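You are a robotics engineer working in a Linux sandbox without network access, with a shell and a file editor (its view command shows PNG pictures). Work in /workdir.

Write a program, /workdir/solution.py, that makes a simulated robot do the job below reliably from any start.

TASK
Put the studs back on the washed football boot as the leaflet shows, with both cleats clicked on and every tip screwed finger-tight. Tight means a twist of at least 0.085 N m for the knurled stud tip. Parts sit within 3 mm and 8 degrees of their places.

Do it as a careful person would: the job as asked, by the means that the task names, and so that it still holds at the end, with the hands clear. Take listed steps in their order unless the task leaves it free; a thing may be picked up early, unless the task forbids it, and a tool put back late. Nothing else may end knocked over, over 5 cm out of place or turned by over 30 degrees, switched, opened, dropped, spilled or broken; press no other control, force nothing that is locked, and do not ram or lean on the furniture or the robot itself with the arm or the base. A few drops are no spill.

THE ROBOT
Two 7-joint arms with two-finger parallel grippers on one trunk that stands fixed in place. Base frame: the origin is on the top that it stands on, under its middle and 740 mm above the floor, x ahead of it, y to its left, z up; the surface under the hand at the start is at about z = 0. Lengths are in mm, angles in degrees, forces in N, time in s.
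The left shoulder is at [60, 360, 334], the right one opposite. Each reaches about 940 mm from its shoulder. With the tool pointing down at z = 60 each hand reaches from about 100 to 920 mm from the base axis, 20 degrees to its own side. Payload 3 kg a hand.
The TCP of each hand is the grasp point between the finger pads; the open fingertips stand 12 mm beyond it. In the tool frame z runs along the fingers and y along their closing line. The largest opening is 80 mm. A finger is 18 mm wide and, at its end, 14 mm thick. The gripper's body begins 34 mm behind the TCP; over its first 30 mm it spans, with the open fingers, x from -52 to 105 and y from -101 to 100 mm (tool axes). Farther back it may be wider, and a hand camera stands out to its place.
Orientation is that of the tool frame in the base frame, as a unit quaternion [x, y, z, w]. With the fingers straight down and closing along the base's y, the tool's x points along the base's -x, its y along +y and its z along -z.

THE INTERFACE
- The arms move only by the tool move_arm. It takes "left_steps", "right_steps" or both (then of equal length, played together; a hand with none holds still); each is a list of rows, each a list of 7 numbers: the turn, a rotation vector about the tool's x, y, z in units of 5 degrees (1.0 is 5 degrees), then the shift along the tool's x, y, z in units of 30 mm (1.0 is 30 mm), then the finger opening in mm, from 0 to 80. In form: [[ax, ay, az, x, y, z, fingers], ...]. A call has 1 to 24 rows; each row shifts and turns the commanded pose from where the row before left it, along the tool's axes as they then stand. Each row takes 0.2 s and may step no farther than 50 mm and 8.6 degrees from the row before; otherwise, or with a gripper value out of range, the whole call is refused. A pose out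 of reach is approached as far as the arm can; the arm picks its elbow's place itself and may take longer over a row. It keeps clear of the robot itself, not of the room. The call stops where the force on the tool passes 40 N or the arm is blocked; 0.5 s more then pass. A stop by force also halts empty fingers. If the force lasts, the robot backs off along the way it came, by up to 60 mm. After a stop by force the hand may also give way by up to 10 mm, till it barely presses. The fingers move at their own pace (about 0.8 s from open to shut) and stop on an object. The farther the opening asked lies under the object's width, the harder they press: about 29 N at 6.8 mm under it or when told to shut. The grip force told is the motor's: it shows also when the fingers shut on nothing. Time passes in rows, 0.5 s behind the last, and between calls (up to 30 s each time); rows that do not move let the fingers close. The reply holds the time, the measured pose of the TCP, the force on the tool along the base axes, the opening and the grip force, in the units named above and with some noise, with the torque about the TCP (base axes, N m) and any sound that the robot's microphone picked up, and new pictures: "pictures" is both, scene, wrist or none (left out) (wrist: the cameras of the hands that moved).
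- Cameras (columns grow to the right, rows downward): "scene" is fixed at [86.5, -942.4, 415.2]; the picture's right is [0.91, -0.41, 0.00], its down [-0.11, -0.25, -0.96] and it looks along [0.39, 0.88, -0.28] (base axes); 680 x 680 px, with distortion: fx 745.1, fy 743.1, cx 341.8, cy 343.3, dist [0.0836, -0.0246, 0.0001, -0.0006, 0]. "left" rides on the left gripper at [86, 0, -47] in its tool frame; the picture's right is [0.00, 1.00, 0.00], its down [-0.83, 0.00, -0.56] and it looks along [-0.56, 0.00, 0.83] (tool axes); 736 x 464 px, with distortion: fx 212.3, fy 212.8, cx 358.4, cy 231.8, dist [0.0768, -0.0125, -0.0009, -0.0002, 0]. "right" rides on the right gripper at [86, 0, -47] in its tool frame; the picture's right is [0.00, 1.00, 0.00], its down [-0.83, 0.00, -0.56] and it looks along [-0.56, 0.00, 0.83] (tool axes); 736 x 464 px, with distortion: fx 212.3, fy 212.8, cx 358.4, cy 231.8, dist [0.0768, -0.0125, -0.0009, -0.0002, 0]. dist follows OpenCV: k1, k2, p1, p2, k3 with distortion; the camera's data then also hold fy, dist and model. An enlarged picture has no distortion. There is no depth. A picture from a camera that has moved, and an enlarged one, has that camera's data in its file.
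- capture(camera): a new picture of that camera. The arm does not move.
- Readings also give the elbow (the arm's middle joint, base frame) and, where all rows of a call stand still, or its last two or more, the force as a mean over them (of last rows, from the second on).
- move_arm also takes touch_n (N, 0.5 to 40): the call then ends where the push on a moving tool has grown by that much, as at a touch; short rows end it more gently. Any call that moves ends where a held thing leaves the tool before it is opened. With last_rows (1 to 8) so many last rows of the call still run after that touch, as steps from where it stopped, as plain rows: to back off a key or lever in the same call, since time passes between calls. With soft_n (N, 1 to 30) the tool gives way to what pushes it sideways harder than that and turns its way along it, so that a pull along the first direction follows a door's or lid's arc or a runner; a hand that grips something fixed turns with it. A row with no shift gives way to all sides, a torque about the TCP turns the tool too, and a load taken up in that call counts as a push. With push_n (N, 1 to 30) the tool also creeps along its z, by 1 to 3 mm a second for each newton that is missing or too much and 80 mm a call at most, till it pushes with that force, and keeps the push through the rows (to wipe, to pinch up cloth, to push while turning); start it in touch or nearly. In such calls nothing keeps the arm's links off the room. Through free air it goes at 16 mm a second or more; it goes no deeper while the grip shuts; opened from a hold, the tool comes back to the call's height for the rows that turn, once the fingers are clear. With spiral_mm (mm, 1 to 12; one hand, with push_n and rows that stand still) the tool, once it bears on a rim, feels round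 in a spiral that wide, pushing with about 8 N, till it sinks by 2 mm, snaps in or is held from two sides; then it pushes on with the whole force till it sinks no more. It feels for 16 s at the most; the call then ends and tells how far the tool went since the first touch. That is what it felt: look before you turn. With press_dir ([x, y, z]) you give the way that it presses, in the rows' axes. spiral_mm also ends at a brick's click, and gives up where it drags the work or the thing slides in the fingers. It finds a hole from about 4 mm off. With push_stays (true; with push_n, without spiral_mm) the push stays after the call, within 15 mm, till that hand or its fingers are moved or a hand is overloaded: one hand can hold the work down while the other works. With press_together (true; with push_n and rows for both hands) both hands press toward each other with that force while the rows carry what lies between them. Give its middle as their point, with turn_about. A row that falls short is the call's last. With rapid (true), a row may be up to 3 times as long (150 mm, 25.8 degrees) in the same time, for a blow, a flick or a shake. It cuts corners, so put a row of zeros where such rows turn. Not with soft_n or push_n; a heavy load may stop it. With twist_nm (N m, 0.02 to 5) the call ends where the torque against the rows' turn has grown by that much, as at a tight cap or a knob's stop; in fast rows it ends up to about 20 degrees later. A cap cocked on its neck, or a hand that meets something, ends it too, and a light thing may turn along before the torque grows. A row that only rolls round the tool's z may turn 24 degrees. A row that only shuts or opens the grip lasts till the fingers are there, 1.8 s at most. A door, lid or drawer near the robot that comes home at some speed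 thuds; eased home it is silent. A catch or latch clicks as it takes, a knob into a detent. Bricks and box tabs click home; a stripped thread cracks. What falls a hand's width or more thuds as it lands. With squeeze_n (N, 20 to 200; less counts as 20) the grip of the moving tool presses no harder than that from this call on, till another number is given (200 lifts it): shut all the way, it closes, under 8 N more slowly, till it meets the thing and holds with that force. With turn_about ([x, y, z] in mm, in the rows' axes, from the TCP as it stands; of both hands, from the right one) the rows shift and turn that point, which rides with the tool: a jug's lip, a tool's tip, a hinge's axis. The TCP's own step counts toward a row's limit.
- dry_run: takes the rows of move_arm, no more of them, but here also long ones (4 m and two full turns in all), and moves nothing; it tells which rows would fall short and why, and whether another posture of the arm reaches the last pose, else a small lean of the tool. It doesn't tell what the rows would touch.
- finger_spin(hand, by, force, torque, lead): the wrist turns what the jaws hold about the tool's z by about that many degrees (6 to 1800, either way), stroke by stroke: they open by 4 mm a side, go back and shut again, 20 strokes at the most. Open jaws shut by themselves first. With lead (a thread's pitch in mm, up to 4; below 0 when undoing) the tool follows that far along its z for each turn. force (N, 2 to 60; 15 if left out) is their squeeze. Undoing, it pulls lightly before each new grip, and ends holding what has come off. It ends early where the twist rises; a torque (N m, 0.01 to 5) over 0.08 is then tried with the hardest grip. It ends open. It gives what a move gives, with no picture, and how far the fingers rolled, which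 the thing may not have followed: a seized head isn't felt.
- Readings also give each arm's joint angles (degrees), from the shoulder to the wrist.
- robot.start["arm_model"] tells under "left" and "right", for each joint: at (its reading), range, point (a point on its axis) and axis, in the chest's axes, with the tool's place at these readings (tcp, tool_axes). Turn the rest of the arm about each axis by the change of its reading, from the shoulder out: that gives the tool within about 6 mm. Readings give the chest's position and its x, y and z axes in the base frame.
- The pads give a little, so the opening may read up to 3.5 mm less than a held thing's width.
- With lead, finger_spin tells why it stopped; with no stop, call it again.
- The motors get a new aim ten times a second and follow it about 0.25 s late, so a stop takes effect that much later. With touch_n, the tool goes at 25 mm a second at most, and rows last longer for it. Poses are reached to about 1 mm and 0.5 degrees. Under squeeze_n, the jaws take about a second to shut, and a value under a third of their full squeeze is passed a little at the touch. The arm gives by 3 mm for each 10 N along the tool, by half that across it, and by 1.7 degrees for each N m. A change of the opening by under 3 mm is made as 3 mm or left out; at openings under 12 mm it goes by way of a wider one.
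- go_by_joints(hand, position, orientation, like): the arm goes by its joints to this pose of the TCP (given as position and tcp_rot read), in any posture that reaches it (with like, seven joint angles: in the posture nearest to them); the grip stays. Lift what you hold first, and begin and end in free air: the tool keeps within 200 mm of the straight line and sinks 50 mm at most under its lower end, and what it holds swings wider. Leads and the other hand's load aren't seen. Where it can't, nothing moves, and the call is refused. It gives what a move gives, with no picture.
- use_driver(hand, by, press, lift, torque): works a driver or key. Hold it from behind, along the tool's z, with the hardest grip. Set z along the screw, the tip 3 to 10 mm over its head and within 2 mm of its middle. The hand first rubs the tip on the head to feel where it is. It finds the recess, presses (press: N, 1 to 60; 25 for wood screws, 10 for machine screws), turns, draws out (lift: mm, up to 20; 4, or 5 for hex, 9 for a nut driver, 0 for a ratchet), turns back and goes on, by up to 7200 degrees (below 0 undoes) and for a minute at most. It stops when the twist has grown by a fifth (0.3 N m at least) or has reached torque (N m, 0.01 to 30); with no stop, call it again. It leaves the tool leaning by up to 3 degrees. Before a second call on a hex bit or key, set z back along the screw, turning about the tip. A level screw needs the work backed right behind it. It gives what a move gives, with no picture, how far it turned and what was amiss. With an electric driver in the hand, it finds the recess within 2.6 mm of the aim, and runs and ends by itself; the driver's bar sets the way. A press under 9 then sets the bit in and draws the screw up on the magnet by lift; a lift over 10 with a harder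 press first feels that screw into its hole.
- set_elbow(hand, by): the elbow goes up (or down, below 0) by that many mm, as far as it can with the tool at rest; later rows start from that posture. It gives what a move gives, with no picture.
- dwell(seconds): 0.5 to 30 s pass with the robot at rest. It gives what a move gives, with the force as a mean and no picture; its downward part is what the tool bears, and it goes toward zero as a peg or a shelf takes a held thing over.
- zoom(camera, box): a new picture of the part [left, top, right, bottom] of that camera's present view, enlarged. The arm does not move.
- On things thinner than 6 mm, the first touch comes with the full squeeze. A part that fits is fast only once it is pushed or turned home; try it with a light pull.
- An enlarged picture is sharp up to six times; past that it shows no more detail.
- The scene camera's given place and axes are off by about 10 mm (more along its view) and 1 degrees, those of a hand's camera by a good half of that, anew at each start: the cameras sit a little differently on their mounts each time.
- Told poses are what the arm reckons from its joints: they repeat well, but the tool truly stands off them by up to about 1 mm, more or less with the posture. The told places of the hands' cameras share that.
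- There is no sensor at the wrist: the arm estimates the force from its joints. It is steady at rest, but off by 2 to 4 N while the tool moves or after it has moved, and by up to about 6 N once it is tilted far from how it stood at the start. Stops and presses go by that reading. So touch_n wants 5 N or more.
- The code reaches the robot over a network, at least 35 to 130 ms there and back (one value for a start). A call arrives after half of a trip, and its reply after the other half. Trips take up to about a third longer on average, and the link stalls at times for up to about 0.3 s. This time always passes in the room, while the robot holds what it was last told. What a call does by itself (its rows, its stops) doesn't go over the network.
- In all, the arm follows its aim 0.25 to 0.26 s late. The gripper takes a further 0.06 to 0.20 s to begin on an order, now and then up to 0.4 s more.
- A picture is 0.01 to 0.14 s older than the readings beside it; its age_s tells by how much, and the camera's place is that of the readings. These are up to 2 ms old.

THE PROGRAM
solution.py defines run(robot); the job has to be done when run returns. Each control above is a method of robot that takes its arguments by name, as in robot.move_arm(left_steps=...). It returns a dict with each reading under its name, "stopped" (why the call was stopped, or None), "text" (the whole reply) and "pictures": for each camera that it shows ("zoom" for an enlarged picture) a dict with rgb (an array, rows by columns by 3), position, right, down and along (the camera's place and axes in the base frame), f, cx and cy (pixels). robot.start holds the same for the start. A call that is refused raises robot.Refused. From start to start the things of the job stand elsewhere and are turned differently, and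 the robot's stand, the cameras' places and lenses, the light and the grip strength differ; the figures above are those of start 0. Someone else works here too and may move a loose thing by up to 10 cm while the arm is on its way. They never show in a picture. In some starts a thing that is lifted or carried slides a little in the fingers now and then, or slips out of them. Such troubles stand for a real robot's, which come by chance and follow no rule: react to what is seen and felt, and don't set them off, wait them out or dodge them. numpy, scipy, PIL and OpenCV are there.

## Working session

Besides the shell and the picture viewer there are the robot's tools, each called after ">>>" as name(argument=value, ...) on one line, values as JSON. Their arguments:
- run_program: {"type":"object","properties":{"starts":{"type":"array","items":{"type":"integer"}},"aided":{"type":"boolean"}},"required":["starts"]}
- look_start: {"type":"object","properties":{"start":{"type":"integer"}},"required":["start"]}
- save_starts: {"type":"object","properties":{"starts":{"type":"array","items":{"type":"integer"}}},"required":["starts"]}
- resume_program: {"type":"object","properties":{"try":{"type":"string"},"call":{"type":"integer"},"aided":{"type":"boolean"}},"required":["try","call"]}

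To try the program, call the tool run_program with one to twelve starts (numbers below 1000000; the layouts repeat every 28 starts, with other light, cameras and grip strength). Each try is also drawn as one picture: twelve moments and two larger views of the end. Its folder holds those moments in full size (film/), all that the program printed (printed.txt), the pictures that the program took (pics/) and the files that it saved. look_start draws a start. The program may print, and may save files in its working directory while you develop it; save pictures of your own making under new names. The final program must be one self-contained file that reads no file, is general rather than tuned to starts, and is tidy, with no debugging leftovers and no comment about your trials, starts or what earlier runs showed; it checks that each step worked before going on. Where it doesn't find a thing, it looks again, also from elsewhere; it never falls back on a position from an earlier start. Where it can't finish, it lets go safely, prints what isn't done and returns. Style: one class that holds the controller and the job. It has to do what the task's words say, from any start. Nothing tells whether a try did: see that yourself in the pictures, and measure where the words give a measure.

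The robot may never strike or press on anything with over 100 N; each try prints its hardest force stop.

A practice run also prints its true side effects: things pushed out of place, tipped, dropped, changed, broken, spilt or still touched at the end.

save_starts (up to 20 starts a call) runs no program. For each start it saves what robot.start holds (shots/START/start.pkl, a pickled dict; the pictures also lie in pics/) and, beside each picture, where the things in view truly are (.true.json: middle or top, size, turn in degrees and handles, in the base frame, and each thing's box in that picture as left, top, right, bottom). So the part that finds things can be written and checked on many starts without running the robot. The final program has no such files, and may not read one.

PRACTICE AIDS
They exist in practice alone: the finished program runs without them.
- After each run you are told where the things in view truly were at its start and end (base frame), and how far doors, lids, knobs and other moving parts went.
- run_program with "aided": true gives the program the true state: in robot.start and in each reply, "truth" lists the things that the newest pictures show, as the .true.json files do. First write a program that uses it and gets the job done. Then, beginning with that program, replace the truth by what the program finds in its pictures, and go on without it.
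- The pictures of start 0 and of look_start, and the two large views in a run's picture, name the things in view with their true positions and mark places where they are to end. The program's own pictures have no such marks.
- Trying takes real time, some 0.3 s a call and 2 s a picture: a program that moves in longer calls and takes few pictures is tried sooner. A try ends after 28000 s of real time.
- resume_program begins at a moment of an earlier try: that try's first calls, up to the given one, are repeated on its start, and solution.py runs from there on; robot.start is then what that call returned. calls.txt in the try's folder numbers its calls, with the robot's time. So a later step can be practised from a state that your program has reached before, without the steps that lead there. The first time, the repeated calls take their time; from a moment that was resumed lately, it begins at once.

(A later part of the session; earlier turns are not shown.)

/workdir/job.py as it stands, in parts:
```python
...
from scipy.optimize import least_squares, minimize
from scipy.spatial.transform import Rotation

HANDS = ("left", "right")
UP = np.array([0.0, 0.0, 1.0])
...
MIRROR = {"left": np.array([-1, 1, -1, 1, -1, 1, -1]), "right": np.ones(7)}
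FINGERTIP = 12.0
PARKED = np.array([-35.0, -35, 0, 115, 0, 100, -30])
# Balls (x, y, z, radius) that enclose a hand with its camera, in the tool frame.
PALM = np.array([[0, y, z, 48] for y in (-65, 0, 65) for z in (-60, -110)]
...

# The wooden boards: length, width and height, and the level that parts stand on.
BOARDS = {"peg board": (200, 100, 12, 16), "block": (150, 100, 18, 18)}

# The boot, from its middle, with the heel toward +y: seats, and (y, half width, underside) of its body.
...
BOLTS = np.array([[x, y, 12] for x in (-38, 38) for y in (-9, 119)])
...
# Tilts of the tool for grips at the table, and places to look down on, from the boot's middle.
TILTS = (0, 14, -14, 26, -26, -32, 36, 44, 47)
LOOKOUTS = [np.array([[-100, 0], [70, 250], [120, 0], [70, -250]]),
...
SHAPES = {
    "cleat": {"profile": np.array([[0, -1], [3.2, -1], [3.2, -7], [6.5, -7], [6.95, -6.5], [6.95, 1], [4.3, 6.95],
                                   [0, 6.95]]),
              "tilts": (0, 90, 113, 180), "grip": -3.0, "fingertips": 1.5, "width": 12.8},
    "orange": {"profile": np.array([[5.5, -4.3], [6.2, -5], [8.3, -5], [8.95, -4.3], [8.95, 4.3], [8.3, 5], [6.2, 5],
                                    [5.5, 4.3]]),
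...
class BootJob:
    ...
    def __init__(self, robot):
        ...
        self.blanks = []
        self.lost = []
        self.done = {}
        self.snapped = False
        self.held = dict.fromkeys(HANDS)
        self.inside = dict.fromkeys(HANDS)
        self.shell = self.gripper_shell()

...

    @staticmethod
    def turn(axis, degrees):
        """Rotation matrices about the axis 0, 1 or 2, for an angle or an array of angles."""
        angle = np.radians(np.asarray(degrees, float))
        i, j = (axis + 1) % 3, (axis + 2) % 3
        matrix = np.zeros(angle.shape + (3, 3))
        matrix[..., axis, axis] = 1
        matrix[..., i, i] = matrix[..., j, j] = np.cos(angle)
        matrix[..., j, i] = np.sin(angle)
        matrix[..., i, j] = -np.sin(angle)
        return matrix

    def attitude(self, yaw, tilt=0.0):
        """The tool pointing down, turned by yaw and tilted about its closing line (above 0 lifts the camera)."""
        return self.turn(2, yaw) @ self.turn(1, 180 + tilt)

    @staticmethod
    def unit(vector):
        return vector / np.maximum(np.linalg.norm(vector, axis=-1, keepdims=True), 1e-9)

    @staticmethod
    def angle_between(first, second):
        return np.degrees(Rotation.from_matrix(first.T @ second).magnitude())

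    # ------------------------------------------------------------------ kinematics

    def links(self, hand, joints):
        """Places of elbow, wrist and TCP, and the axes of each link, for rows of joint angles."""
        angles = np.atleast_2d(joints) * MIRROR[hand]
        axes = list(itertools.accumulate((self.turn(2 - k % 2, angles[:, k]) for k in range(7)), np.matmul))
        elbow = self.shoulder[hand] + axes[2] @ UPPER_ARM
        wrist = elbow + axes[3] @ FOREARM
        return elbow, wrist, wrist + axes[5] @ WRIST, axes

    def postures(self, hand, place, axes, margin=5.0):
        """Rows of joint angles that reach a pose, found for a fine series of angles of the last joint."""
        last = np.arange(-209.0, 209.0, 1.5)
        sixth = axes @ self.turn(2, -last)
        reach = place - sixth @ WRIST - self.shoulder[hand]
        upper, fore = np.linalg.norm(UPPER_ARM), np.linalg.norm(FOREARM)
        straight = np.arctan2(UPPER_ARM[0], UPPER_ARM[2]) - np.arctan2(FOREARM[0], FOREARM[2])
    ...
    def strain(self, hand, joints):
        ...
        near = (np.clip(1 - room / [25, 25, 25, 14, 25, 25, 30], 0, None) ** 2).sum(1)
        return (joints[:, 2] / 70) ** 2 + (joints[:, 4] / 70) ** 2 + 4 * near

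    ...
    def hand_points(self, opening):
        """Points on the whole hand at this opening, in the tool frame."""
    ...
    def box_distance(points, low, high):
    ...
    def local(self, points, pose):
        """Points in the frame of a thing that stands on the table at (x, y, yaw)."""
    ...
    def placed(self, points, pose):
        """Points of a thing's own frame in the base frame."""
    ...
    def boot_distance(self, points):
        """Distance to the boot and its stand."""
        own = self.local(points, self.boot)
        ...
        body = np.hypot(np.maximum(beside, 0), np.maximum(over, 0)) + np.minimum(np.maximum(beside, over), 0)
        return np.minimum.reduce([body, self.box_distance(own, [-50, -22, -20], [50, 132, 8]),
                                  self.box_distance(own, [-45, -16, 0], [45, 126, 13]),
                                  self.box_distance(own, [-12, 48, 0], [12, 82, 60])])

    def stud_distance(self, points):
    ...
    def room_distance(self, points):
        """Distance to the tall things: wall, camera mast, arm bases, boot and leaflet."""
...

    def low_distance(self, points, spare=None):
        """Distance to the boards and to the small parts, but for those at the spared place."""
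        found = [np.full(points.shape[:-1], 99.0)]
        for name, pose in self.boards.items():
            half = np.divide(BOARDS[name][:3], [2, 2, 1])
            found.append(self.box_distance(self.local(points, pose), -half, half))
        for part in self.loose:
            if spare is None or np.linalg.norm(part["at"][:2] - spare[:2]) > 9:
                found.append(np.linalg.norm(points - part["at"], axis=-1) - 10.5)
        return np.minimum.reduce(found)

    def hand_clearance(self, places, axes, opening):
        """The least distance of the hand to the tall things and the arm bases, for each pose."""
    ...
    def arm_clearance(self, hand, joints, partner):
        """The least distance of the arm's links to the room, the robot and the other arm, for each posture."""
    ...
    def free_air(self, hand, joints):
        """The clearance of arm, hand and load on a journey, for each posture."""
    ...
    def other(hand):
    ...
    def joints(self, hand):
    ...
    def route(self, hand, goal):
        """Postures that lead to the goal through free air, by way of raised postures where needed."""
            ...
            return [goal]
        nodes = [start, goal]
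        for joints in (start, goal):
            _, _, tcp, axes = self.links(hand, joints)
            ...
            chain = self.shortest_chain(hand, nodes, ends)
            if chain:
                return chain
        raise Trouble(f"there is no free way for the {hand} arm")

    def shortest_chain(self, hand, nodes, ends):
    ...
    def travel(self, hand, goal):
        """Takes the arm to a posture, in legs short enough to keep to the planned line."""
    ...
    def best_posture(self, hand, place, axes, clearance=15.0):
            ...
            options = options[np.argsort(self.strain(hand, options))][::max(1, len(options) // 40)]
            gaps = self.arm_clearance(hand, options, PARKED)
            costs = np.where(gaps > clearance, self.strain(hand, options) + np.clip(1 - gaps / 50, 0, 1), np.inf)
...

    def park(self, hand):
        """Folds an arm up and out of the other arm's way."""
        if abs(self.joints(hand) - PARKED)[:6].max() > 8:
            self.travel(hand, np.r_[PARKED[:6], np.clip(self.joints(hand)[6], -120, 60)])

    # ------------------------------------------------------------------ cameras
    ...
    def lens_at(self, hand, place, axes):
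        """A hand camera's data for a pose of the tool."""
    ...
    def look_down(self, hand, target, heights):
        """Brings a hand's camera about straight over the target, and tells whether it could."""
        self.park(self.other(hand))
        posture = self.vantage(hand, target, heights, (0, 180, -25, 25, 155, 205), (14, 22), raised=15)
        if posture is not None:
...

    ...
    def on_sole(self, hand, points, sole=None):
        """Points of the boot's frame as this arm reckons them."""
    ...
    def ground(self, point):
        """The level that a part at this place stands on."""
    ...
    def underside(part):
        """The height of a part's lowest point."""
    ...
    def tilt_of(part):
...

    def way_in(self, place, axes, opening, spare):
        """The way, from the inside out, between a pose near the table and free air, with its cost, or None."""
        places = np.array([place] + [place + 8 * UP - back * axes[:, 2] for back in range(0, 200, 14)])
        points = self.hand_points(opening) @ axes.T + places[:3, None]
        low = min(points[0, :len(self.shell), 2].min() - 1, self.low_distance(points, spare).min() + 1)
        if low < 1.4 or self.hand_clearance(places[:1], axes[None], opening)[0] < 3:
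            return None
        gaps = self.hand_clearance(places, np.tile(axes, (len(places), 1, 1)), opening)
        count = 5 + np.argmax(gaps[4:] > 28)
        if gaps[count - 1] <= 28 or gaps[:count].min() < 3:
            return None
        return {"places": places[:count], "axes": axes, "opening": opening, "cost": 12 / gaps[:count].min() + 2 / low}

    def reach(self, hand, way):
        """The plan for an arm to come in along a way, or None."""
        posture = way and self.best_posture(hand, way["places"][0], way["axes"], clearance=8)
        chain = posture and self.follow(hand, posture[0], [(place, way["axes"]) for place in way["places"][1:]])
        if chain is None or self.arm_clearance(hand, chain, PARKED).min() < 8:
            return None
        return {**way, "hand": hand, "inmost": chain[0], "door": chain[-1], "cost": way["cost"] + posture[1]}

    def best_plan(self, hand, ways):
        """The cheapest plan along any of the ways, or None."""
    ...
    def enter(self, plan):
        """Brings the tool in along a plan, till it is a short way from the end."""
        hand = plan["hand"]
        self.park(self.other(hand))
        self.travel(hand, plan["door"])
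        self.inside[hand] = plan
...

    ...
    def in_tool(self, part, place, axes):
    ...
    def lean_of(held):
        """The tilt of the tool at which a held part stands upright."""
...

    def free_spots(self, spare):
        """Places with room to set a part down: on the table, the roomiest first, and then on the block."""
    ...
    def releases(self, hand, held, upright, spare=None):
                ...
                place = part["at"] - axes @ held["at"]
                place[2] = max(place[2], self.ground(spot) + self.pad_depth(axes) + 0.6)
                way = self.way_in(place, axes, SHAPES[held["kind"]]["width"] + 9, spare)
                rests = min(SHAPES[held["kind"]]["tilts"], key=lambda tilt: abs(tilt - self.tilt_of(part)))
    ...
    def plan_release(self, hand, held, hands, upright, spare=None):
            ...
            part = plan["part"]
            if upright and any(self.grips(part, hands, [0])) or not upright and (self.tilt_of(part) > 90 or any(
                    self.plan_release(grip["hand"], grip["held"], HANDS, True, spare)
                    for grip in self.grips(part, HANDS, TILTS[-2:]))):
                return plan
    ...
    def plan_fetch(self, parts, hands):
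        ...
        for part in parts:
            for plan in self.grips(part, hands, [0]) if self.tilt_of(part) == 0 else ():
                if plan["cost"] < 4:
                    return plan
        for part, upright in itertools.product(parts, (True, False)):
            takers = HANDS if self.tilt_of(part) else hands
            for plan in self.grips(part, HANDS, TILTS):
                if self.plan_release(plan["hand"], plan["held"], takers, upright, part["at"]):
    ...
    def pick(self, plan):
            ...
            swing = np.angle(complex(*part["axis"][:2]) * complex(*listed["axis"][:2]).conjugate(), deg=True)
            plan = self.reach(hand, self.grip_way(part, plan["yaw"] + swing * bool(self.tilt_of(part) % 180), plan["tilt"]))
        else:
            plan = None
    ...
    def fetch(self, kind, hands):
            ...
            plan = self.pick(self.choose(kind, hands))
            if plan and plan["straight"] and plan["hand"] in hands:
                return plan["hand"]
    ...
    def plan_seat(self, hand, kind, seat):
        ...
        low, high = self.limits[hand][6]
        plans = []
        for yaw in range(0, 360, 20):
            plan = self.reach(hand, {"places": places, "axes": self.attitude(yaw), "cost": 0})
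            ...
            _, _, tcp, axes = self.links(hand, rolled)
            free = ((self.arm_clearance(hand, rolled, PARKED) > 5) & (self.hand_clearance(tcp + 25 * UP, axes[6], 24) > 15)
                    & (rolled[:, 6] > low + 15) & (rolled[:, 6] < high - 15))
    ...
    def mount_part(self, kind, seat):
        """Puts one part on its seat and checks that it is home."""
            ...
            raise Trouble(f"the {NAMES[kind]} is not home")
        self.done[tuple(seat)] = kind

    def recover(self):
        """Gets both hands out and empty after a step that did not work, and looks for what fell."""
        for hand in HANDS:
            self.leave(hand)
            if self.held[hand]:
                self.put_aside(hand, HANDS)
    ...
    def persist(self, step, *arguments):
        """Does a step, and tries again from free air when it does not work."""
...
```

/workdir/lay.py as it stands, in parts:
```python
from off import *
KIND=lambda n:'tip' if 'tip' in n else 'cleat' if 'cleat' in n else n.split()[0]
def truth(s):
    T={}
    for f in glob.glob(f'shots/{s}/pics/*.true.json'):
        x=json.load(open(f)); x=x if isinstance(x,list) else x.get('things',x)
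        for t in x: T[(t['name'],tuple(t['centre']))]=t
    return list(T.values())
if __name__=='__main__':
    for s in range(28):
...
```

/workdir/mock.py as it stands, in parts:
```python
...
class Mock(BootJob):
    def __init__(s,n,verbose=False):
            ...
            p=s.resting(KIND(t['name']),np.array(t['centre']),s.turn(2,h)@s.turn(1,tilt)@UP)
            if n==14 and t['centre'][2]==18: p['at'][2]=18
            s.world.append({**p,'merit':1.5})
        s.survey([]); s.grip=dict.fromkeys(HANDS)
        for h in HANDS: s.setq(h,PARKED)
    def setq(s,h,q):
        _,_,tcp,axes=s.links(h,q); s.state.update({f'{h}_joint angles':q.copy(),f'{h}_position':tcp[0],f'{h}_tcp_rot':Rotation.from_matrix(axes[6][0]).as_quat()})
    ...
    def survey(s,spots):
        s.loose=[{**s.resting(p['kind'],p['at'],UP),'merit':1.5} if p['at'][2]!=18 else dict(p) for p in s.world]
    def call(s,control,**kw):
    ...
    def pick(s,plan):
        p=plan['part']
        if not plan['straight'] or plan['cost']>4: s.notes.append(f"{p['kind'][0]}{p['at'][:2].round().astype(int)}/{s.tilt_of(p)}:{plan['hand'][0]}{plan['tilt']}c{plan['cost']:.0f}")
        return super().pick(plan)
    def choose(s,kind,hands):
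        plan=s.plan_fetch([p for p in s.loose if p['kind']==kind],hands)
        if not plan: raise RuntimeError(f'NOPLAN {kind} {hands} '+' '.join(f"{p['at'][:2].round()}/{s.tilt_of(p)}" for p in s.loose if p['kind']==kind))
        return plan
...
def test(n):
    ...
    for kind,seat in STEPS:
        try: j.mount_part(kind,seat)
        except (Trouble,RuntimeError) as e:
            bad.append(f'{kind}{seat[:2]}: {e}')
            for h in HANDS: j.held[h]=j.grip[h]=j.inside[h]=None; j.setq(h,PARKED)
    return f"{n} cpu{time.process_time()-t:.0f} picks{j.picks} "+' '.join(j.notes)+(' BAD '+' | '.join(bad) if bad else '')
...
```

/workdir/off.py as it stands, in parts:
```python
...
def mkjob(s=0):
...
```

View /workdir/v/a.png

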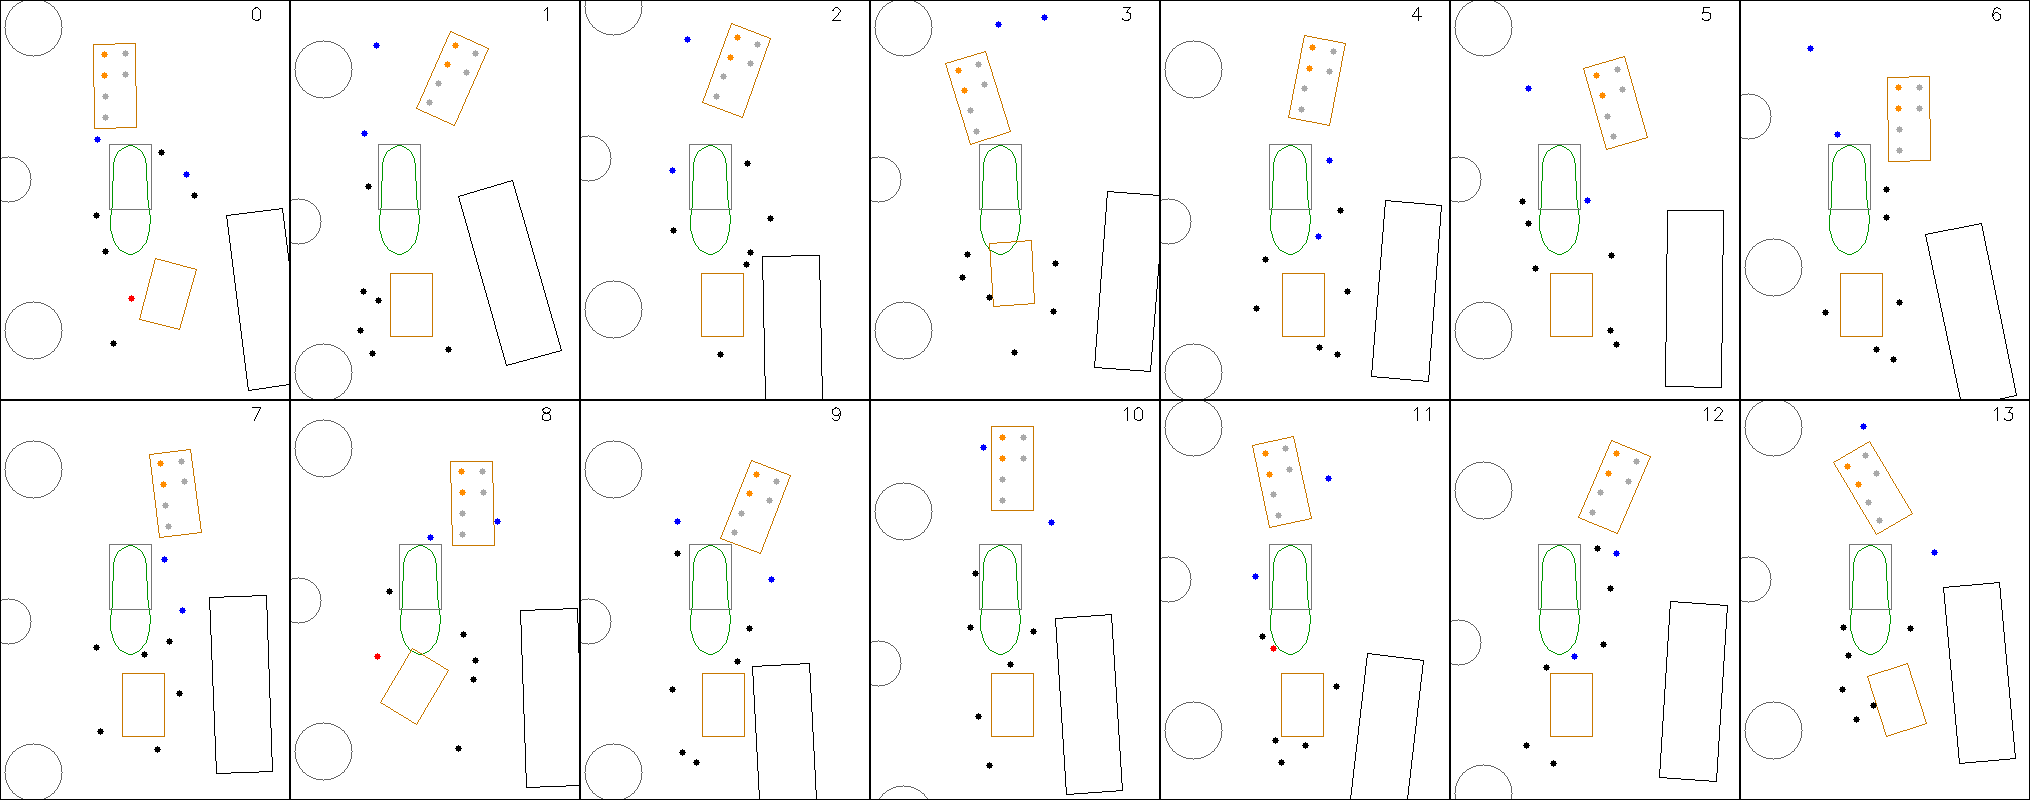

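View /workdir/v/b.png

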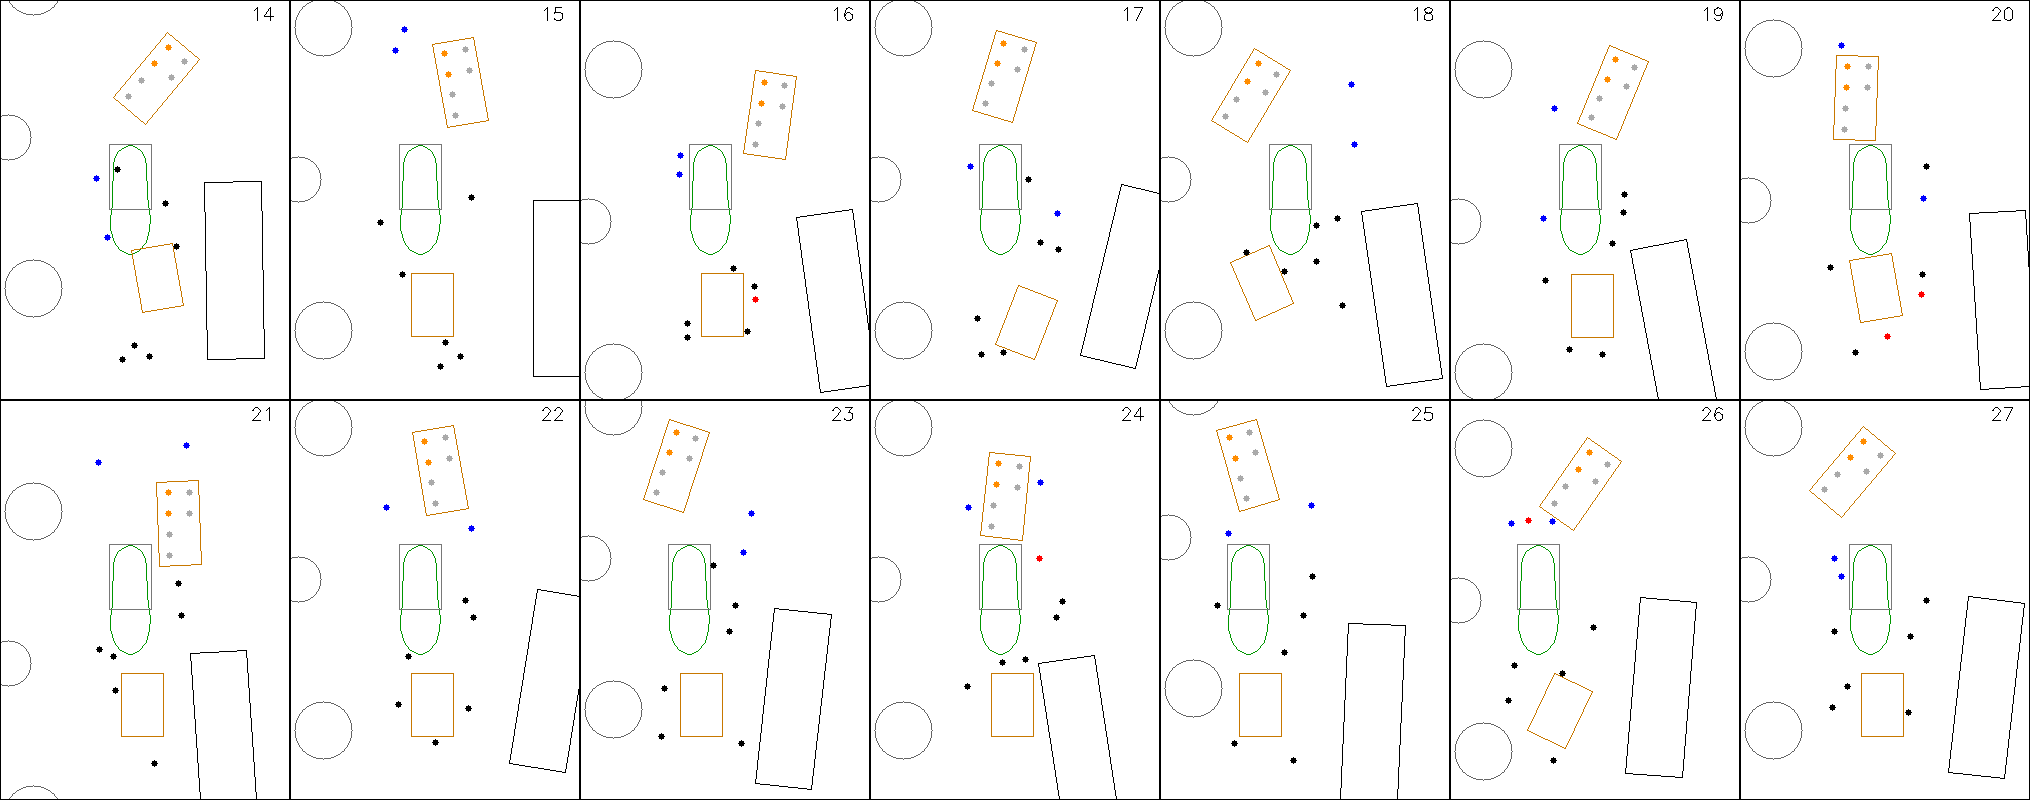

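```bash
cd /workdir && cp job.py v/job_ctx6a.py && python - <<'E'
import re
s=open('job.py').read()
def rep(a,b,n=1):
    global s
    assert s.count(a)>=1,a
    if n==1: assert s.count(a)==1,(s.count(a),a)
    s=s.replace(a,b)
rep('''PARKED = np.array([-35.0, -35, 0, 115, 0, 100, -30])\n''','''PARKED = np.array([0.0, -40, 0, 65, 0, 90, -30])\n''')
rep('''    def attitude(self, yaw, tilt=0.0):
        """The tool pointing down, turned by yaw and tilted about its closing line (above 0 lifts the camera)."""
        return self.turn(2, yaw) @ self.turn(1, 180 + tilt)
''','''    def attitude(self, yaw, tilt=0.0, bank=0.0):
        """The tool pointing down, turned by yaw, tilted about its closing line (above 0 lifts the camera) and banked."""
        return self.turn(2, yaw) @ self.turn(1, 180 + tilt) @ self.turn(0, bank)
''')
rep('''        return np.minimum.reduce([body, self.box_distance(own, [-50, -22, -20], [50, 132, 8]),
                                  self.box_distance(own, [-45, -16, 0], [45, 126, 13]),
                                  self.box_distance(own, [-12, 48, 0], [12, 82, 60])])
''','''        return np.minimum(body, self.box_distance(own, [-12, 48, 0], [12, 82, 60]))
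''')
rep('''"""Distance to the boot and its stand."""''','''"""Distance to the boot and its post."""''')
rep('''    def low_distance(self, points, spare=None):
        """Distance to the boards and to the small parts, but for those at the spared place."""
        found = [np.full(points.shape[:-1], 99.0)]
        for name, pose in self.boards.items():
            half = np.divide(BOARDS[name][:3], [2, 2, 1])
            found.append(self.box_distance(self.local(points, pose), -half, half))
        for part in self.loose:
            if spare is None or np.linalg.norm(part["at"][:2] - spare[:2]) > 9:
                found.append(np.linalg.norm(points - part["at"], axis=-1) - 10.5)
        return np.minimum.reduce(found)
''','''    def slabs(self):
        """The poses and sizes of the boards and of the plate of the boot's stand."""
        plate = np.r_[self.placed(np.array([0, 55, 0]), self.boot)[:2], self.boot[2]]
        return [(pose, BOARDS[name]) for name, pose in self.boards.items()] + [(plate, PLATE)]

    def low_distance(self, points, spare=None):
        """Distance to the slabs, the stand's bolts and the small parts, but for those at the spared place."""
        small = [part["at"] for part in self.loose if spare is None or np.linalg.norm((part["at"] - spare)[:2]) > 9]
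        small = np.vstack([*small, self.placed(BOLTS - 4 * UP, self.boot)])
        found = [cdist(points.reshape(-1, 3), small).min(1).reshape(points.shape[:-1]) - 10]
        for pose, size in self.slabs():
            half = np.divide(size[:3], [2, 2, 1])
            found.append(self.box_distance(self.local(points, pose), -half, half))
        return np.minimum.reduce(found)
''')
rep('from scipy.spatial.transform','from scipy.spatial.distance import cdist\nfrom scipy.spatial.transform')
rep('''# The wooden boards: length, width and height, and the level that parts stand on.
BOARDS = {"peg board": (200, 100, 12, 16), "block": (150, 100, 18, 18)}
''','''# The wooden boards and the plate of the boot's stand: length, width and height, and the level that parts stand on.
BOARDS = {"peg board": (200, 100, 12, 16), "block": (150, 100, 18, 18)}
PLATE = (100, 154, 10, 10)
''')
rep('''        for name, pose in self.boards.items():
            if (abs(self.local(point, pose)[:2]) < np.divide(BOARDS[name][:2], 2)).all():
                return BOARDS[name][3]
''','''        for pose, size in self.slabs():
            if (abs(self.local(point, pose)[:2]) < np.divide(size[:2], 2)).all():
                return size[3]
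''')
rep('''gaps = self.arm_clearance(hand, options, PARKED)''','''gaps = self.arm_clearance(hand, options, self.parked(self.other(hand), place))''')
rep('''    def park(self, hand):
        """Folds an arm up and out of the other arm's way."""
        if abs(self.joints(hand) - PARKED)[:6].max() > 8:
            self.travel(hand, np.r_[PARKED[:6], np.clip(self.joints(hand)[6], -120, 60)])
''','''    def parked(self, hand, work):
        """The posture of an idle arm: it leans back, and turns its narrow side to work that is near its base."""
        x, y = (work - self.shoulder[hand])[:2]
        heading = np.clip(MIRROR[hand][0] * np.degrees(np.arctan2(y, x)), -35, 90) if np.hypot(x, y) < 330 else 0
        return np.r_[heading, PARKED[1:6], np.clip(self.joints(hand)[6], -120, 60)]

    def park(self, hand, work):
        """Takes an arm out of the way of the other arm's work at a place."""
        if abs(self.joints(hand) - self.parked(hand, work))[:6].max() > 6:
            self.travel(hand, self.parked(hand, work))
''')
rep('''        self.park(self.other(hand))
        posture = self.vantage''','''        self.park(self.other(hand), target)
        posture = self.vantage''')
rep('''        if chain is None or self.arm_clearance(hand, chain, PARKED).min() < 8:''','''        if chain is None or self.arm_clearance(hand, chain, self.parked(self.other(hand), way["places"][0])).min() < 8:''')
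rep('''        self.park(self.other(hand))
        self.travel(hand, plan["door"])''','''        self.park(self.other(hand), plan["places"][0])
        self.travel(hand, plan["door"])''')
rep('''        plans = []
        for yaw in range(0, 360, 20):''','''        idle = self.parked(self.other(hand), places[0])
        plans = []
        for yaw in range(0, 360, 20):''')
rep('self.arm_clearance(hand, rolled, PARKED)','self.arm_clearance(hand, rolled, idle)')
rep('''        for hand in HANDS:
            self.park(hand)
''','''        for hand in HANDS:
            self.park(hand, np.array([700, 0, 0]))
''')
a=s.index('    def way_in('); b=s.index('    def reach(')
s=s[:a]+'''    def way_in(self, place, axes, opening, spare):
        """The way, from the inside out, between a pose near the table and free air, with its cost, or None."""
        places = np.array([place] + [place + 8 * UP - back * axes[:, 2] for back in range(0, 200, 14)])
        points = self.hand_points(opening) @ axes.T + places[:, None]
        if points[0, :len(self.shell), 2].min() < 2.5 or self.room_distance(points[0]).min() < 3:
            return None
        low = min(points[0, :len(self.shell), 2].min() - 1, self.low_distance(points[points[..., 2] < 36], spare).min() + 1)
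        if low < 1.4:
            return None
        gaps = self.hand_clearance(places, np.tile(axes, (len(places), 1, 1)), opening)
        count = 5 + np.argmax(((gaps > 28) & (points[..., 2].min(1) > 40))[4:])
        if gaps[count - 1] <= 28 or gaps[:count].min() < 3:
            return None
        return {"places": places[:count], "axes": axes, "opening": opening, "cost": 12 / gaps[:count].min() + 4 / low}

'''+s[b:]
a=s.index('    @staticmethod\n    def pad_depth('); b=s.index('    def free_spots(')
s=s[:a]+'''    @staticmethod
    def pad_depth(axes, opening):
        """How far the open fingers' lowest corner lies under the TCP."""
        corners = np.array([[-9, 0, 10], [-7, 0, FINGERTIP], [7, 0, FINGERTIP], [9, 0, 10]])
        return -(corners @ axes[2]).min() + abs(axes[2, 1]) * (opening / 2 + 14)

    def grip_way(self, part, yaw, tilt, bank, aside):
        """The way to grip a part's round body: in the pads' grooves, or so far aside from them at the pads' ends."""
        shape, axes = SHAPES[part["kind"]], self.attitude(yaw, tilt, bank)
        opening = shape["width"] + 8
        place = part["at"] + shape["grip"] * part["axis"] - aside * axes[:, 0]
        level = self.underside(part) + (1.2 if aside else shape["fingertips"]) + self.pad_depth(axes, opening)
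        depth = max((place[2] - level) / axes[2, 2], 8.5 if aside else 0)
        place = place - depth * axes[:, 2]
        way = self.way_in(place, axes, opening, part["at"]) if depth < 11.3 else None
        if way is None:
            return None
        sight = np.linspace(part["at"] + 2 * UP, self.lens_at("left", way["places"][4], axes)["position"], 40)[1:]
        if min(self.room_distance(sight).min() - 3, self.low_distance(sight, part["at"]).min()) < 1:
            return None
        return {**way, "part": part, "grip": np.array([yaw, tilt, bank, aside]), "held": self.in_tool(part, place, axes)}

    def grips(self, part, hands, tilts=TILTS):
        """Plans to grip a part; roomy ones that hold it most nearly upright come first, cramped ones last."""
        if self.tilt_of(part) % 180:
            heading = np.degrees(np.arctan2(*part["axis"][1::-1]))
            groups = [([yaw], tilt, [-2.5]) for yaw in (heading, heading + 180) for tilt in tilts]
        else:
            groups = [(range(0, 360, 8), tilt, [5.5, -5.5]) for tilt in tilts]
        groups.sort(key=lambda group: abs(self.lean_of({"axis": part["axis"] @ self.attitude(group[0][0], group[1])})))
        cramped = []
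        for bank in (0, 9, -9):
            for yaws, tilt, asides in groups:
                ways = [self.grip_way(part, yaw, tilt, bank, aside) for yaw in yaws for aside in asides]
                plans = sorted(filter(None, (self.best_plan(hand, ways) for hand in hands)), key=lambda plan: plan["cost"])
                yield from (plan for plan in plans if plan["cost"] < ROOMY)
                cramped += [plan for plan in plans if plan["cost"] >= ROOMY]
        yield from sorted(cramped, key=lambda plan: plan["cost"])

    def straight_grip(self, part, hands):
        """The best roomy plan to grip an upright part from straight above, or None."""
        ways = [self.grip_way(part, yaw, 0, 0, 0) for yaw in range(0, 360, 12)] * (self.tilt_of(part) == 0)
        plan = min(filter(None, (self.best_plan(hand, ways) for hand in hands)), key=lambda plan: plan["cost"], default=None)
        return plan if plan and plan["cost"] < ROOMY else None

'''+s[b:]
rep('''self.ground(spot) + self.pad_depth(axes) + 0.6)
                way = self.way_in(place, axes, SHAPES[held["kind"]]["width"] + 9, spare)''','''self.ground(spot) + self.pad_depth(axes, 0) + 0.6)
                way = self.way_in(place, axes, SHAPES[held["kind"]]["width"] + 8, spare)''')
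rep('''if upright and any(self.grips(part, hands, [0])) or not''','''if upright and self.straight_grip(part, hands) or not''')
rep('''self.grips(part, HANDS, TILTS[-2:])''','''self.grips(part, HANDS, [44, 47])''')
rep('''            for plan in self.grips(part, hands, [0]) if self.tilt_of(part) == 0 else ():
                if plan["cost"] < 4:
                    return plan
''','''            plan = self.straight_grip(part, hands)
            if plan:
                return plan
''')
rep('self.grips(part, HANDS, TILTS):','self.grips(part, HANDS):')
rep('''            plan = self.reach(hand, self.grip_way(part, plan["yaw"] + swing * bool(self.tilt_of(part) % 180), plan["tilt"]))
''','''            changes = [[swing, 0, 0, 0]] if self.tilt_of(part) % 180 else np.outer((0, -2, 2, -4, 4), [1, 0, 0, 0])
            plan = self.best_plan(hand, [self.grip_way(part, *plan["grip"] + change) for change in changes])
''')
rep('''if plan and plan["straight"] and plan["hand"] in hands:''','''if plan and not plan["grip"][1:].any() and plan["hand"] in hands:''')
rep('''TILTS = (0, 14, -14, 26, -26, -32, 36, 44, 47)''','''TILTS = (0, 8, -8, 16, -16, 24, -24, -30, 30, -36, 37, 44, 47, 54, 60)
ROOMY = 4.5''')
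open('job.py','w').write(s)
m=open('mock.py').read()
m=m.replace("""if not plan['straight'] or plan['cost']>4: s.notes.append(f"{p['kind'][0]}{p['at'][:2].round().astype(int)}/{s.tilt_of(p)}:{plan['hand'][0]}{plan['tilt']}c{plan['cost']:.0f}")""",
"""if plan['grip'][1:].any(): s.notes.append(f"{p['kind'][0]}{(p['at']-s.boot)[:2].round().astype(int)}{'/%d'%s.tilt_of(p) if s.tilt_of(p) else ''}:{plan['hand'][0]}{plan['grip'][1]:.0f}{'b%d'%plan['grip'][2] if plan['grip'][2] else ''}{'c%.0f'%plan['cost'] if plan['cost']>ROOMY else ''}")""")
m=m.replace("""{p['at'][:2].round()}/{s.tilt_of(p)}" for p in s.loose""","""{(p['at']-s.boot)[:2].round()}/{s.tilt_of(p)}" for p in s.loose""")
m=m.replace("HEAD={}","HEAD={(8,90):-172,(20,90):-87,(24,90):176,(11,90):102,(5,90):173,(26,90):77,(20,135):65}")
m=m.replace("            if n==14 and t['centre'][2]==18: p['at'][2]=18\n","").replace(" if p['at'][2]!=18 else dict(p)","")
m=m.replace("s.setq(h,PARKED)\n    def setq","s.setq(h,PARKED.copy())\n    def setq")
m=m.replace("bad.append(f'{kind}{seat[:2]}: {e}')","bad.append(f'{kind}{seat[:2]}: {e}')\n            if 'NOPLAN' in str(e) and kind=='tip': break")
open('mock.py','w').write(m)
E
python - <<'E'
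from off import *
j=mkjob(0); print(len(j.shell),len(j.hand_points(20)))
for h in HANDS:
    for a in (-35,0,90):
        q=PARKED.copy(); q[0]=a; e,w,t,ax=j.links(h,q); print(h,a,e,w,t,ax[6][0][:,2])
DB=L('db.pkl'); print([(n,t['tilt'],t['yaw']) for n in DB for t in DB[n]['parts'] if t['tilt']])
E
time python mock.py 3 6 10 22
```

```text
465 537
left -35 [[-54.42 279.84 629.  ]] [[  17.27  330.04 1011.89]] [[ 201.41  458.98 1004.16]] [ 0.74  0.52 -0.42]
left 0 [[-79.72 360.1  629.  ]] [[   7.79  360.1  1011.89]] [[ 232.59  360.1  1004.16]] [ 0.91  0.   -0.42]
left 90 [[ 60.2  500.02 629.  ]] [[  60.2   412.51 1011.89]] [[  60.2   187.71 1004.16]] [ 0.   -0.91 -0.42]
right -35 [[ -54.42 -279.64  629.  ]] [[  17.27 -329.84 1011.89]] [[ 201.41 -458.78 1004.16]] [ 0.74 -0.52 -0.42]
right 0 [[ -79.72 -359.9   629.  ]] [[   7.79 -359.9  1011.89]] [[ 232.59 -359.9  1004.16]] [ 0.91  0.   -0.42]
right 90 [[  60.2  -499.82  629.  ]] [[  60.2  -412.31 1011.89]] [[  60.2  -187.51 1004.16]] [ 0.    0.91 -0.42]
[(0, 180, -156.0), (5, 88, -97.0), (8, 90, -83.0), (11, 90, -168.0), (16, 180, -5.0), (20, 90, 4.0), (20, 135, -103.0), (24, 90, -95.0), (26, 90, 167.0)]
3 cpu27 picks18 w[-56 164]:r0 t[ -25 -232]:l0b-9 t[ -79 -129]:l-8 t[  33 -362]:l-8
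6 cpu45 picks19 c[-92 361]:r0 c[-27 155]:r-30 t[ -56 -268]:r-8 t[ 89 -41]:r-16 t[ 119 -243]:r0 t[  66 -357]:r0 BAD tip[-29. -50.]: no hand reaches the seat of the tip
10 cpu119 picks19 c[-39 363]:l-8 o[  5 387]:l-8 o[  5 337]:l16 t[ -26 -393]:l0 t[ -51 -278]:l0 w[  6 287]:l-8 w[ 55 337]:l-8 t[  25 -154]:l-24 t[-71 -66]:l-30 t[-71 -66]:l-30 t[-71 -66]:l-30 BAD tip[28. -5.]: there is no free way for the left arm | tip[-29. -50.]: there is no free way for the left arm | tip[ 29. -50.]: there is no free way for the left arm
22 cpu20 picks15 t[ -27 -134]:l-30
real	2m26.217s
user	3m29.313s
sys	0m1.101s
```

```bash
cd /workdir && grep -h "finger_spin" runs/0[12]*/log.txt | cut -c1-220 | head; grep -h -i "strokes\|rolled" runs/01*/printed.txt runs/020*/printed.txt | cut -c1-330 | head -30
```

```text
669    ! finger_spin [] the twist at the wrist rose to the torque asked for 341.0 []
837    ! finger_spin [] the twist at the wrist rose to the torque asked for 341.0 []
471    ! finger_spin [] None 360.0 []
483    ! finger_spin [] the twist at the wrist rose to the torque asked for 12.0 []
622    ! finger_spin [] the twist at the wrist rose to the torque asked for 319.0 []
spin t=113.4 p=[269.2, 41.9, 168.2] F=[0.5, 0.9, 0.3] M=[0.04, -0.1, 0.03] w=0.0 g=22.8 ['heard: thud', 'stops so far: 3, the hardest at 56 N', 'fingers rolled: 190.0', 'strokes: 2', 'stopped: the grip shut on nothing'] [ 49.2 -10.9   8.  159.4   3.2  31.3 -15.8]
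spin t=115.6 p=[269.2, 41.9, 168.2] F=[0.5, 0.9, 0.3] M=[0.03, -0.09, 0.06] w=0.0 g=23.0 ['stops so far: 3, the hardest at 56 N', 'fingers rolled: 0.0', 'strokes: 0', 'stopped: the jaws are shut, and hold nothing'] [ 49.2 -10.9   8.  159.4   3.2  31.3 -15.8]
spin t=117.7 p=[269.2, 41.9, 168.2] F=[0.5, 1.0, 0.3] M=[-0.01, -0.11, 0.06] w=0.0 g=22.7 ['stops so far: 3, the hardest at 56 N', 'fingers rolled: 0.0', 'strokes: 0', 'stopped: the jaws are shut, and hold nothing'] [ 49.2 -10.9   8.  159.4   3.2  31.3 -15.8]
spin t=147.6 p=[269.3, 40.3, 167.7] F=[0.9, 0.2, -0.5] M=[0.04, -0.05, -0.1] w=22.0 g=0.1 ['fingers rolled: 720.0', 'strokes: 5'] [  90.5  -12.7  -36.3  158.9  -13.8   32.1 -173.9]
spin t=195.2 p=[270.0, 39.8, 166.5] F=[0.6, -0.1, -0.8] M=[0.02, -0.1, -0.02] w=21.6 g=0.0 ['fingers rolled: 720.0', 'strokes: 5'] [  91.2  -12.2  -37.   158.5  -13.1   32.4 -174.1]
spin t=265.1 p=[272.9, 41.0, 166.9] F=[0.6, -0.4, 0.4] M=[0.09, 0.07, 0.0] w=21.8 g=0.1 ['fingers rolled: 559.0', 'strokes: 7'] [  70.9  -10.4  -15.6  158.8   -5.1   31.3 -198.3]
spin t=126.4 p=[270.2, 39.7, 169.5] F=[-0.3, 0.2, 1.7] M=[0.12, -0.08, 0.02] w=22.0 g=0.0 ['fingers rolled: 360.0', 'strokes: 3'] [  89.4  -12.8  -35.3  158.9  -13.9   31.9 -173.5] {'stopped': None, 'clock': 126.4, 'fingers rolled': 360.0, 'strokes': 3, 'pictures': {}} 19
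spin t=153.2 p=[269.6, 39.4, 168.9] F=[0.4, 1.2, -0.5] M=[-0.13, 0.05, 0.01] w=22.0 g=0.0 ['fingers rolled: 360.0', 'strokes: 3'] [  89.3  -12.6  -35.   158.9  -13.6   31.9 -173.6] {'stopped': None, 'clock': 153.2, 'fingers rolled': 360.0, 'strokes': 3, 'pictures': {}} 22
spin t=179.7 p=[269.3, 41.5, 167.7] F=[0.5, 0.2, 0.6] M=[0.11, -0.08, -0.01] w=22.0 g=0.0 ['fingers rolled: 360.0', 'strokes: 3'] [  89.5  -12.9  -35.4  159.2  -14.7   31.7 -173. ] {'stopped': None, 'clock': 179.7, 'fingers rolled': 360.0, 'strokes': 3, 'pictures': {}} 23
spin t=206.4 p=[269.3, 42.6, 167.1] F=[0.1, 0.0, -0.2] M=[0.04, 0.03, -0.01] w=21.6 g=0.1 ['fingers rolled: 360.0', 'strokes: 3'] [  89.2  -12.9  -35.3  159.4  -14.2   31.6 -173.6] {'stopped': None, 'clock': 206.4, 'fingers rolled': 360.0, 'strokes': 3, 'pictures': {}} 25
spin t=266.0 p=[269.6, 39.5, 166.7] F=[-0.1, 1.5, -0.5] M=[-0.15, -0.12, -0.04] w=21.8 g=0.1 ['fingers rolled: 291.0', 'strokes: 8'] [  84.4  -11.4  -29.6  158.7  -10.9   31.8 -124.9] {'stopped': None, 'clock': 266.0, 'fingers rolled': 291.0, 'strokes': 8, 'pictures': {}} 50
['clock: 266.0', 'left_position: [269.6, 39.5, 166.7]', 'left_tcp_rot: [0.997, -0.083, 0.0, -0.002]', 'left_ft_force: [-0.1, 1.5, -0.5]', 'left_mean force: [-0.02, 1.26, -0.36]', 'left_moment: [-0.15, -0.12, -0.04]', 'left_width: 21.8', 'left_grasp_force: 0.1', 'left_joint angles: [84.4, -11.4, -29.6, 158.7, -10.9, 31.8, -124.9]
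g=29.0 shut 0.000 rolled 0.070 0.015 open 0.000 diff 0.015 moved 0.1 None
g=28.8 shut 0.000 rolled -0.040 -0.080 open -0.080 diff 0.000 moved 0.0 None
g=28.9 shut -0.085 rolled 0.040 0.030 open -0.015 diff 0.045 moved 0.0 None
g=28.8 shut -0.050 rolled 0.010 -0.050 open -0.055 diff 0.005 moved 0.1 None
g=29.3 shut -0.045 rolled 0.070 0.000 open -0.020 diff 0.020 moved 0.0 None
g=28.7 shut -0.030 rolled 0.110 -0.010 open 0.015 diff -0.025 moved 0.0 None
g=28.6 shut 0.020 rolled -0.030 -0.075 open -0.045 diff -0.030 moved 0.1 None
g=29.3 shut -0.035 rolled 0.030 -0.070 open -0.065 diff -0.005 moved 0.0 None
g=29.4 shut -0.080 rolled 0.030 -0.005 open 0.010 diff -0.015 moved 0.0 None
g=29.1 shut 0.025 rolled 0.030 -0.060 open -0.035 diff -0.025 moved 0.1 None
g=28.8 shut 0.035 rolled -0.020 -0.020 open -0.010 diff -0.010 moved 0.0 None
g=29.4 shut 0.020 rolled 0.100 0.055 open 0.050 diff 0.005 moved 0.1 None
g=28.7 shut 0.055 rolled 0.080 0.005 open -0.005 diff 0.010 moved 0.0 None
g=28.7 shut -0.010 rolled 0.110 0.085 open 0.060 diff 0.025 moved 0.0 None
g=29.1 shut 0.065 rolled 0.030 0.005 open -0.030 diff 0.035 moved 0.0 None
g=28.9 shut -0.045 rolled 0.000 -0.015 open -0.050 diff 0.035 moved 0.1 None
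15 0.06 t=279.7 p=[269.5, 39.2, 166.5] F=[0.4, 1.5, -0.1] M=[-0.05, -0.06, 0.07] w=21.0 g=0.1 ['fingers rolled: 2.0', 'strokes: 2', 'stopped: the twist at the wrist rose to the torque asked for'] the twist at the wrist rose to the torque asked for [(149.0, -157.0), (156.0, -135.0), (96.0, -90.0)]
15 0.1 t=288.4 p=[269.9, 39.0, 166.5] F=[0.6, 0.3, -0.3] M=[0.08, 0.11, 0.08] w=20.8 g=0.0 ['fingers rolled: 60.0', 'strokes: 1'] None [(149.0, -158.0), (156.0, -137.0), (96.0, -91.0)]
```

```bash
cd /workdir && cat > t22.py <<'E'
from mock import *
j=Mock(6); seat=BUSHES[4]
for hand in HANDS:
    places = j.on_sole(hand, seat) + np.outer([12, 20, 30, 42, 58, 72], UP)
    idle=j.parked(j.other(hand),places[0]); print(hand,idle)
    for yaw in range(0,360,20):
        o=j.postures(hand,places[0],j.attitude(yaw))
        if not len(o): print(yaw,'-'); continue
        g=j.arm_clearance(hand,o,idle); k=g.argmax()
        print(yaw,len(o),g.max().round(),o[k].round(), j.hand_clearance(places[:1]+25*UP,j.attitude(yaw)[None],24).round())
E
python t22.py
```

```text
left [ 36.05 -40.     0.    65.     0.    90.   -30.  ]
0 88 36.0 [-152.  -40. -126.  107.  -40.   54.  101.] [30.]
20 66 49.0 [-131.  -29. -151.  109.  -19.   46.  108.] [10.]
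40 51 38.0 [  13.   85.   90.  104.  -85.   89. -204.] [7.]
60 46 47.0 [  35.   35.   45.  108.  -32.   50. -204.] [17.]
80 42 30.0 [-142.  -34. -139.  108.  -29.   49. -186.] [30.]
100 64 21.0 [-133.  -30. -149.  109.  -21.   47. -170.] [14.]
120 90 21.0 [-143.  -34. -138.  108.  -30.   49. -145.] [13.]
140 90 20.0 [-125.  -28. -157.  109.  -15.   46. -134.] [11.]
160 94 23.0 [-141.  -33. -140.  108.  -28.   49. -106.] [21.]
180 90 36.0 [-159.  -50. -116.  106.  -52.   60.  -73.] [30.]
200 90 55.0 [-131.  -29. -151.  109.  -19.   46.  -72.] [30.]
220 94 57.0 [ 50.  29.  28. 109. -19.  46. -52.] [30.]
240 90 47.0 [-143.  -34. -138.  108.  -30.   49.  -25.] [30.]
260 90 30.0 [-158.  -49. -117.  106.  -51.   60.    6.] [30.]
280 94 21.0 [-136.  -31. -146.  109.  -23.   47.   11.] [14.]
300 90 21.0 [-152.  -40. -126.  107.  -40.   54.   41.] [14.]
320 90 20.0 [ 27.  42.  55. 107. -42.  54.  62.] [11.]
340 94 23.0 [-138.  -32. -142.  109.  -26.   48.   72.] [19.]
right [  0. -40.   0.  65.   0.  90. -30.]
0 -
20 -
40 -
60 -
80 -
100 -
120 -
140 -
160 -
180 -
200 -
220 -
240 -
260 -
280 -
300 -
320 -
340 -
```

```bash
cd /workdir && python - <<'E'
s=open('job.py').read()
def rep(a,b):
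    global s
    assert s.count(a)==1,(s.count(a),a)
    s=s.replace(a,b)
rep('self.hand_clearance(tcp + 25 * UP, axes[6], 24) > 15','self.hand_clearance(tcp + 25 * UP, axes[6], 24) > 3')
rep('''            groups = [(range(0, 360, 8), tilt, [5.5, -5.5]) for tilt in tilts]
''','''            groups = [(range(0, 360, 8), tilt, [5.5, -5.5]) for tilt in tilts]
            groups = [(range(0, 360, 8), 0, [0])] * (self.tilt_of(part) == 0) + groups
''')
open('job.py','w').write(s)
E
cat > t22.py <<'E'
from mock import *
import itertools
j=Mock(10)
p=min(j.loose,key=lambda p:np.linalg.norm(p['at'][:2]-j.boot[:2]-[-71,-66]))
for pl in itertools.islice(j.grips(p,HANDS),6):
    h=pl['hand']; j.setq(j.other(h),j.parked(j.other(h),p['at']))
    t=time.time()
    try: r=len(j.route(h,pl['door']))
    except Trouble: r='none'
    print(h,pl['grip'],round(pl['cost'],1),pl['door'].round(),j.free_air(h,pl['door']),j.arm_clearance(h,pl['door'],PARKED),len(pl['places']),r,round(time.time()-t))
E
python t22.py
```

```text
left [  0.  -30.    0.   -5.5] 4.2 [157.  34. -51. 169.  56.  -3.  54.] [16.68] [31.65] 5 none 5
left [256.   54.    0.   -5.5] 4.7 [ 86.  29.  -5. 116. -17.  87. -15.] [10.76] [10.76] 13 1 0
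left [256.   47.    0.   -5.5] 4.8 [ 87.  21.  -8. 123. -16.  80. -16.] [20.07] [20.07] 13 1 0
right [  0.  -30.    0.   -5.5] 5.6 [133.  31. -51. 145. -27.  14. 114.] [16.68] [23.67] 5 2 0
left [352.  -36.    0.    5.5] 6.5 [  90.   -3.  -17.  169.  -95.   33. -203.] [34.93] [55.14] 7 none 5
```

```bash
cd /workdir && python - <<'E'
s=open('job.py').read()
def rep(a,b):
    global s
    assert s.count(a)==1,(s.count(a),a)
    s=s.replace(a,b)
rep('''        self.lost = []
''','''        self.lost = []
        self.failed = []
        self.trail = {h: [] for h in HANDS}
''')
rep('''        nodes = [start, goal]
''','''        nodes = [start, goal, *self.trail[hand]]
''')
rep('''            if chain:
                return chain
''','''            if chain:
                self.trail[hand] = chain[:-1]
                return chain
''')
rep('''        return {**way, "hand": hand, "inmost": chain[0], "door": chain[-1], "cost": way["cost"] + posture[1]}
''','''        alike = sum(plan["hand"] == hand and np.linalg.norm(plan["places"][0] - way["places"][0]) < 30
                    and self.angle_between(plan["axes"], way["axes"]) < 30 for plan in self.failed)
        return {**way, "hand": hand, "inmost": chain[0], "door": chain[-1], "cost": way["cost"] + posture[1] + 2 * alike}
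''')
rep('''        hand = plan["hand"]
        self.park(self.other(hand), plan["places"][0])
''','''        hand, self.underway = plan["hand"], plan
        self.park(self.other(hand), plan["places"][0])
''')
rep('''        self.snapped = False
        self.held =''','''        self.snapped = False
        self.underway = None
        self.held =''')
rep('''        """Gets both hands out and empty after a step that did not work, and looks for what fell."""
''','''        """Gets both hands out and empty after a step that did not work, and looks for what fell."""
        self.failed += filter(None, [self.underway])
''')
rep('''        self.done[tuple(seat)] = kind
''','''        self.done[tuple(seat)], self.underway = kind, None
''')
rep('''        return (joints[:, 2] / 70) ** 2 + (joints[:, 4] / 70) ** 2 + 4 * near''','''        return (joints[:, 0] / 150) ** 4 + (joints[:, 2] / 70) ** 2 + (joints[:, 4] / 70) ** 2 + 4 * near''')
open('job.py','w').write(s)
m=open('mock.py').read()
m=m.replace("        try: j.mount_part(kind,seat)\n","        try: j.persist(j.mount_part,kind,seat)\n")
open('mock.py','w').write(m)
E
(time python mock.py > v/mock1.txt 2>&1) 2>&1 | grep real; cat v/mock1.txt
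```

```text
Still running in the background as job /tmp/bash_jobs.1000/c885803e147b (pid 5506).
```

```bash
cd /workdir && cat v/mock1.txt
```

```text
(no output)
```

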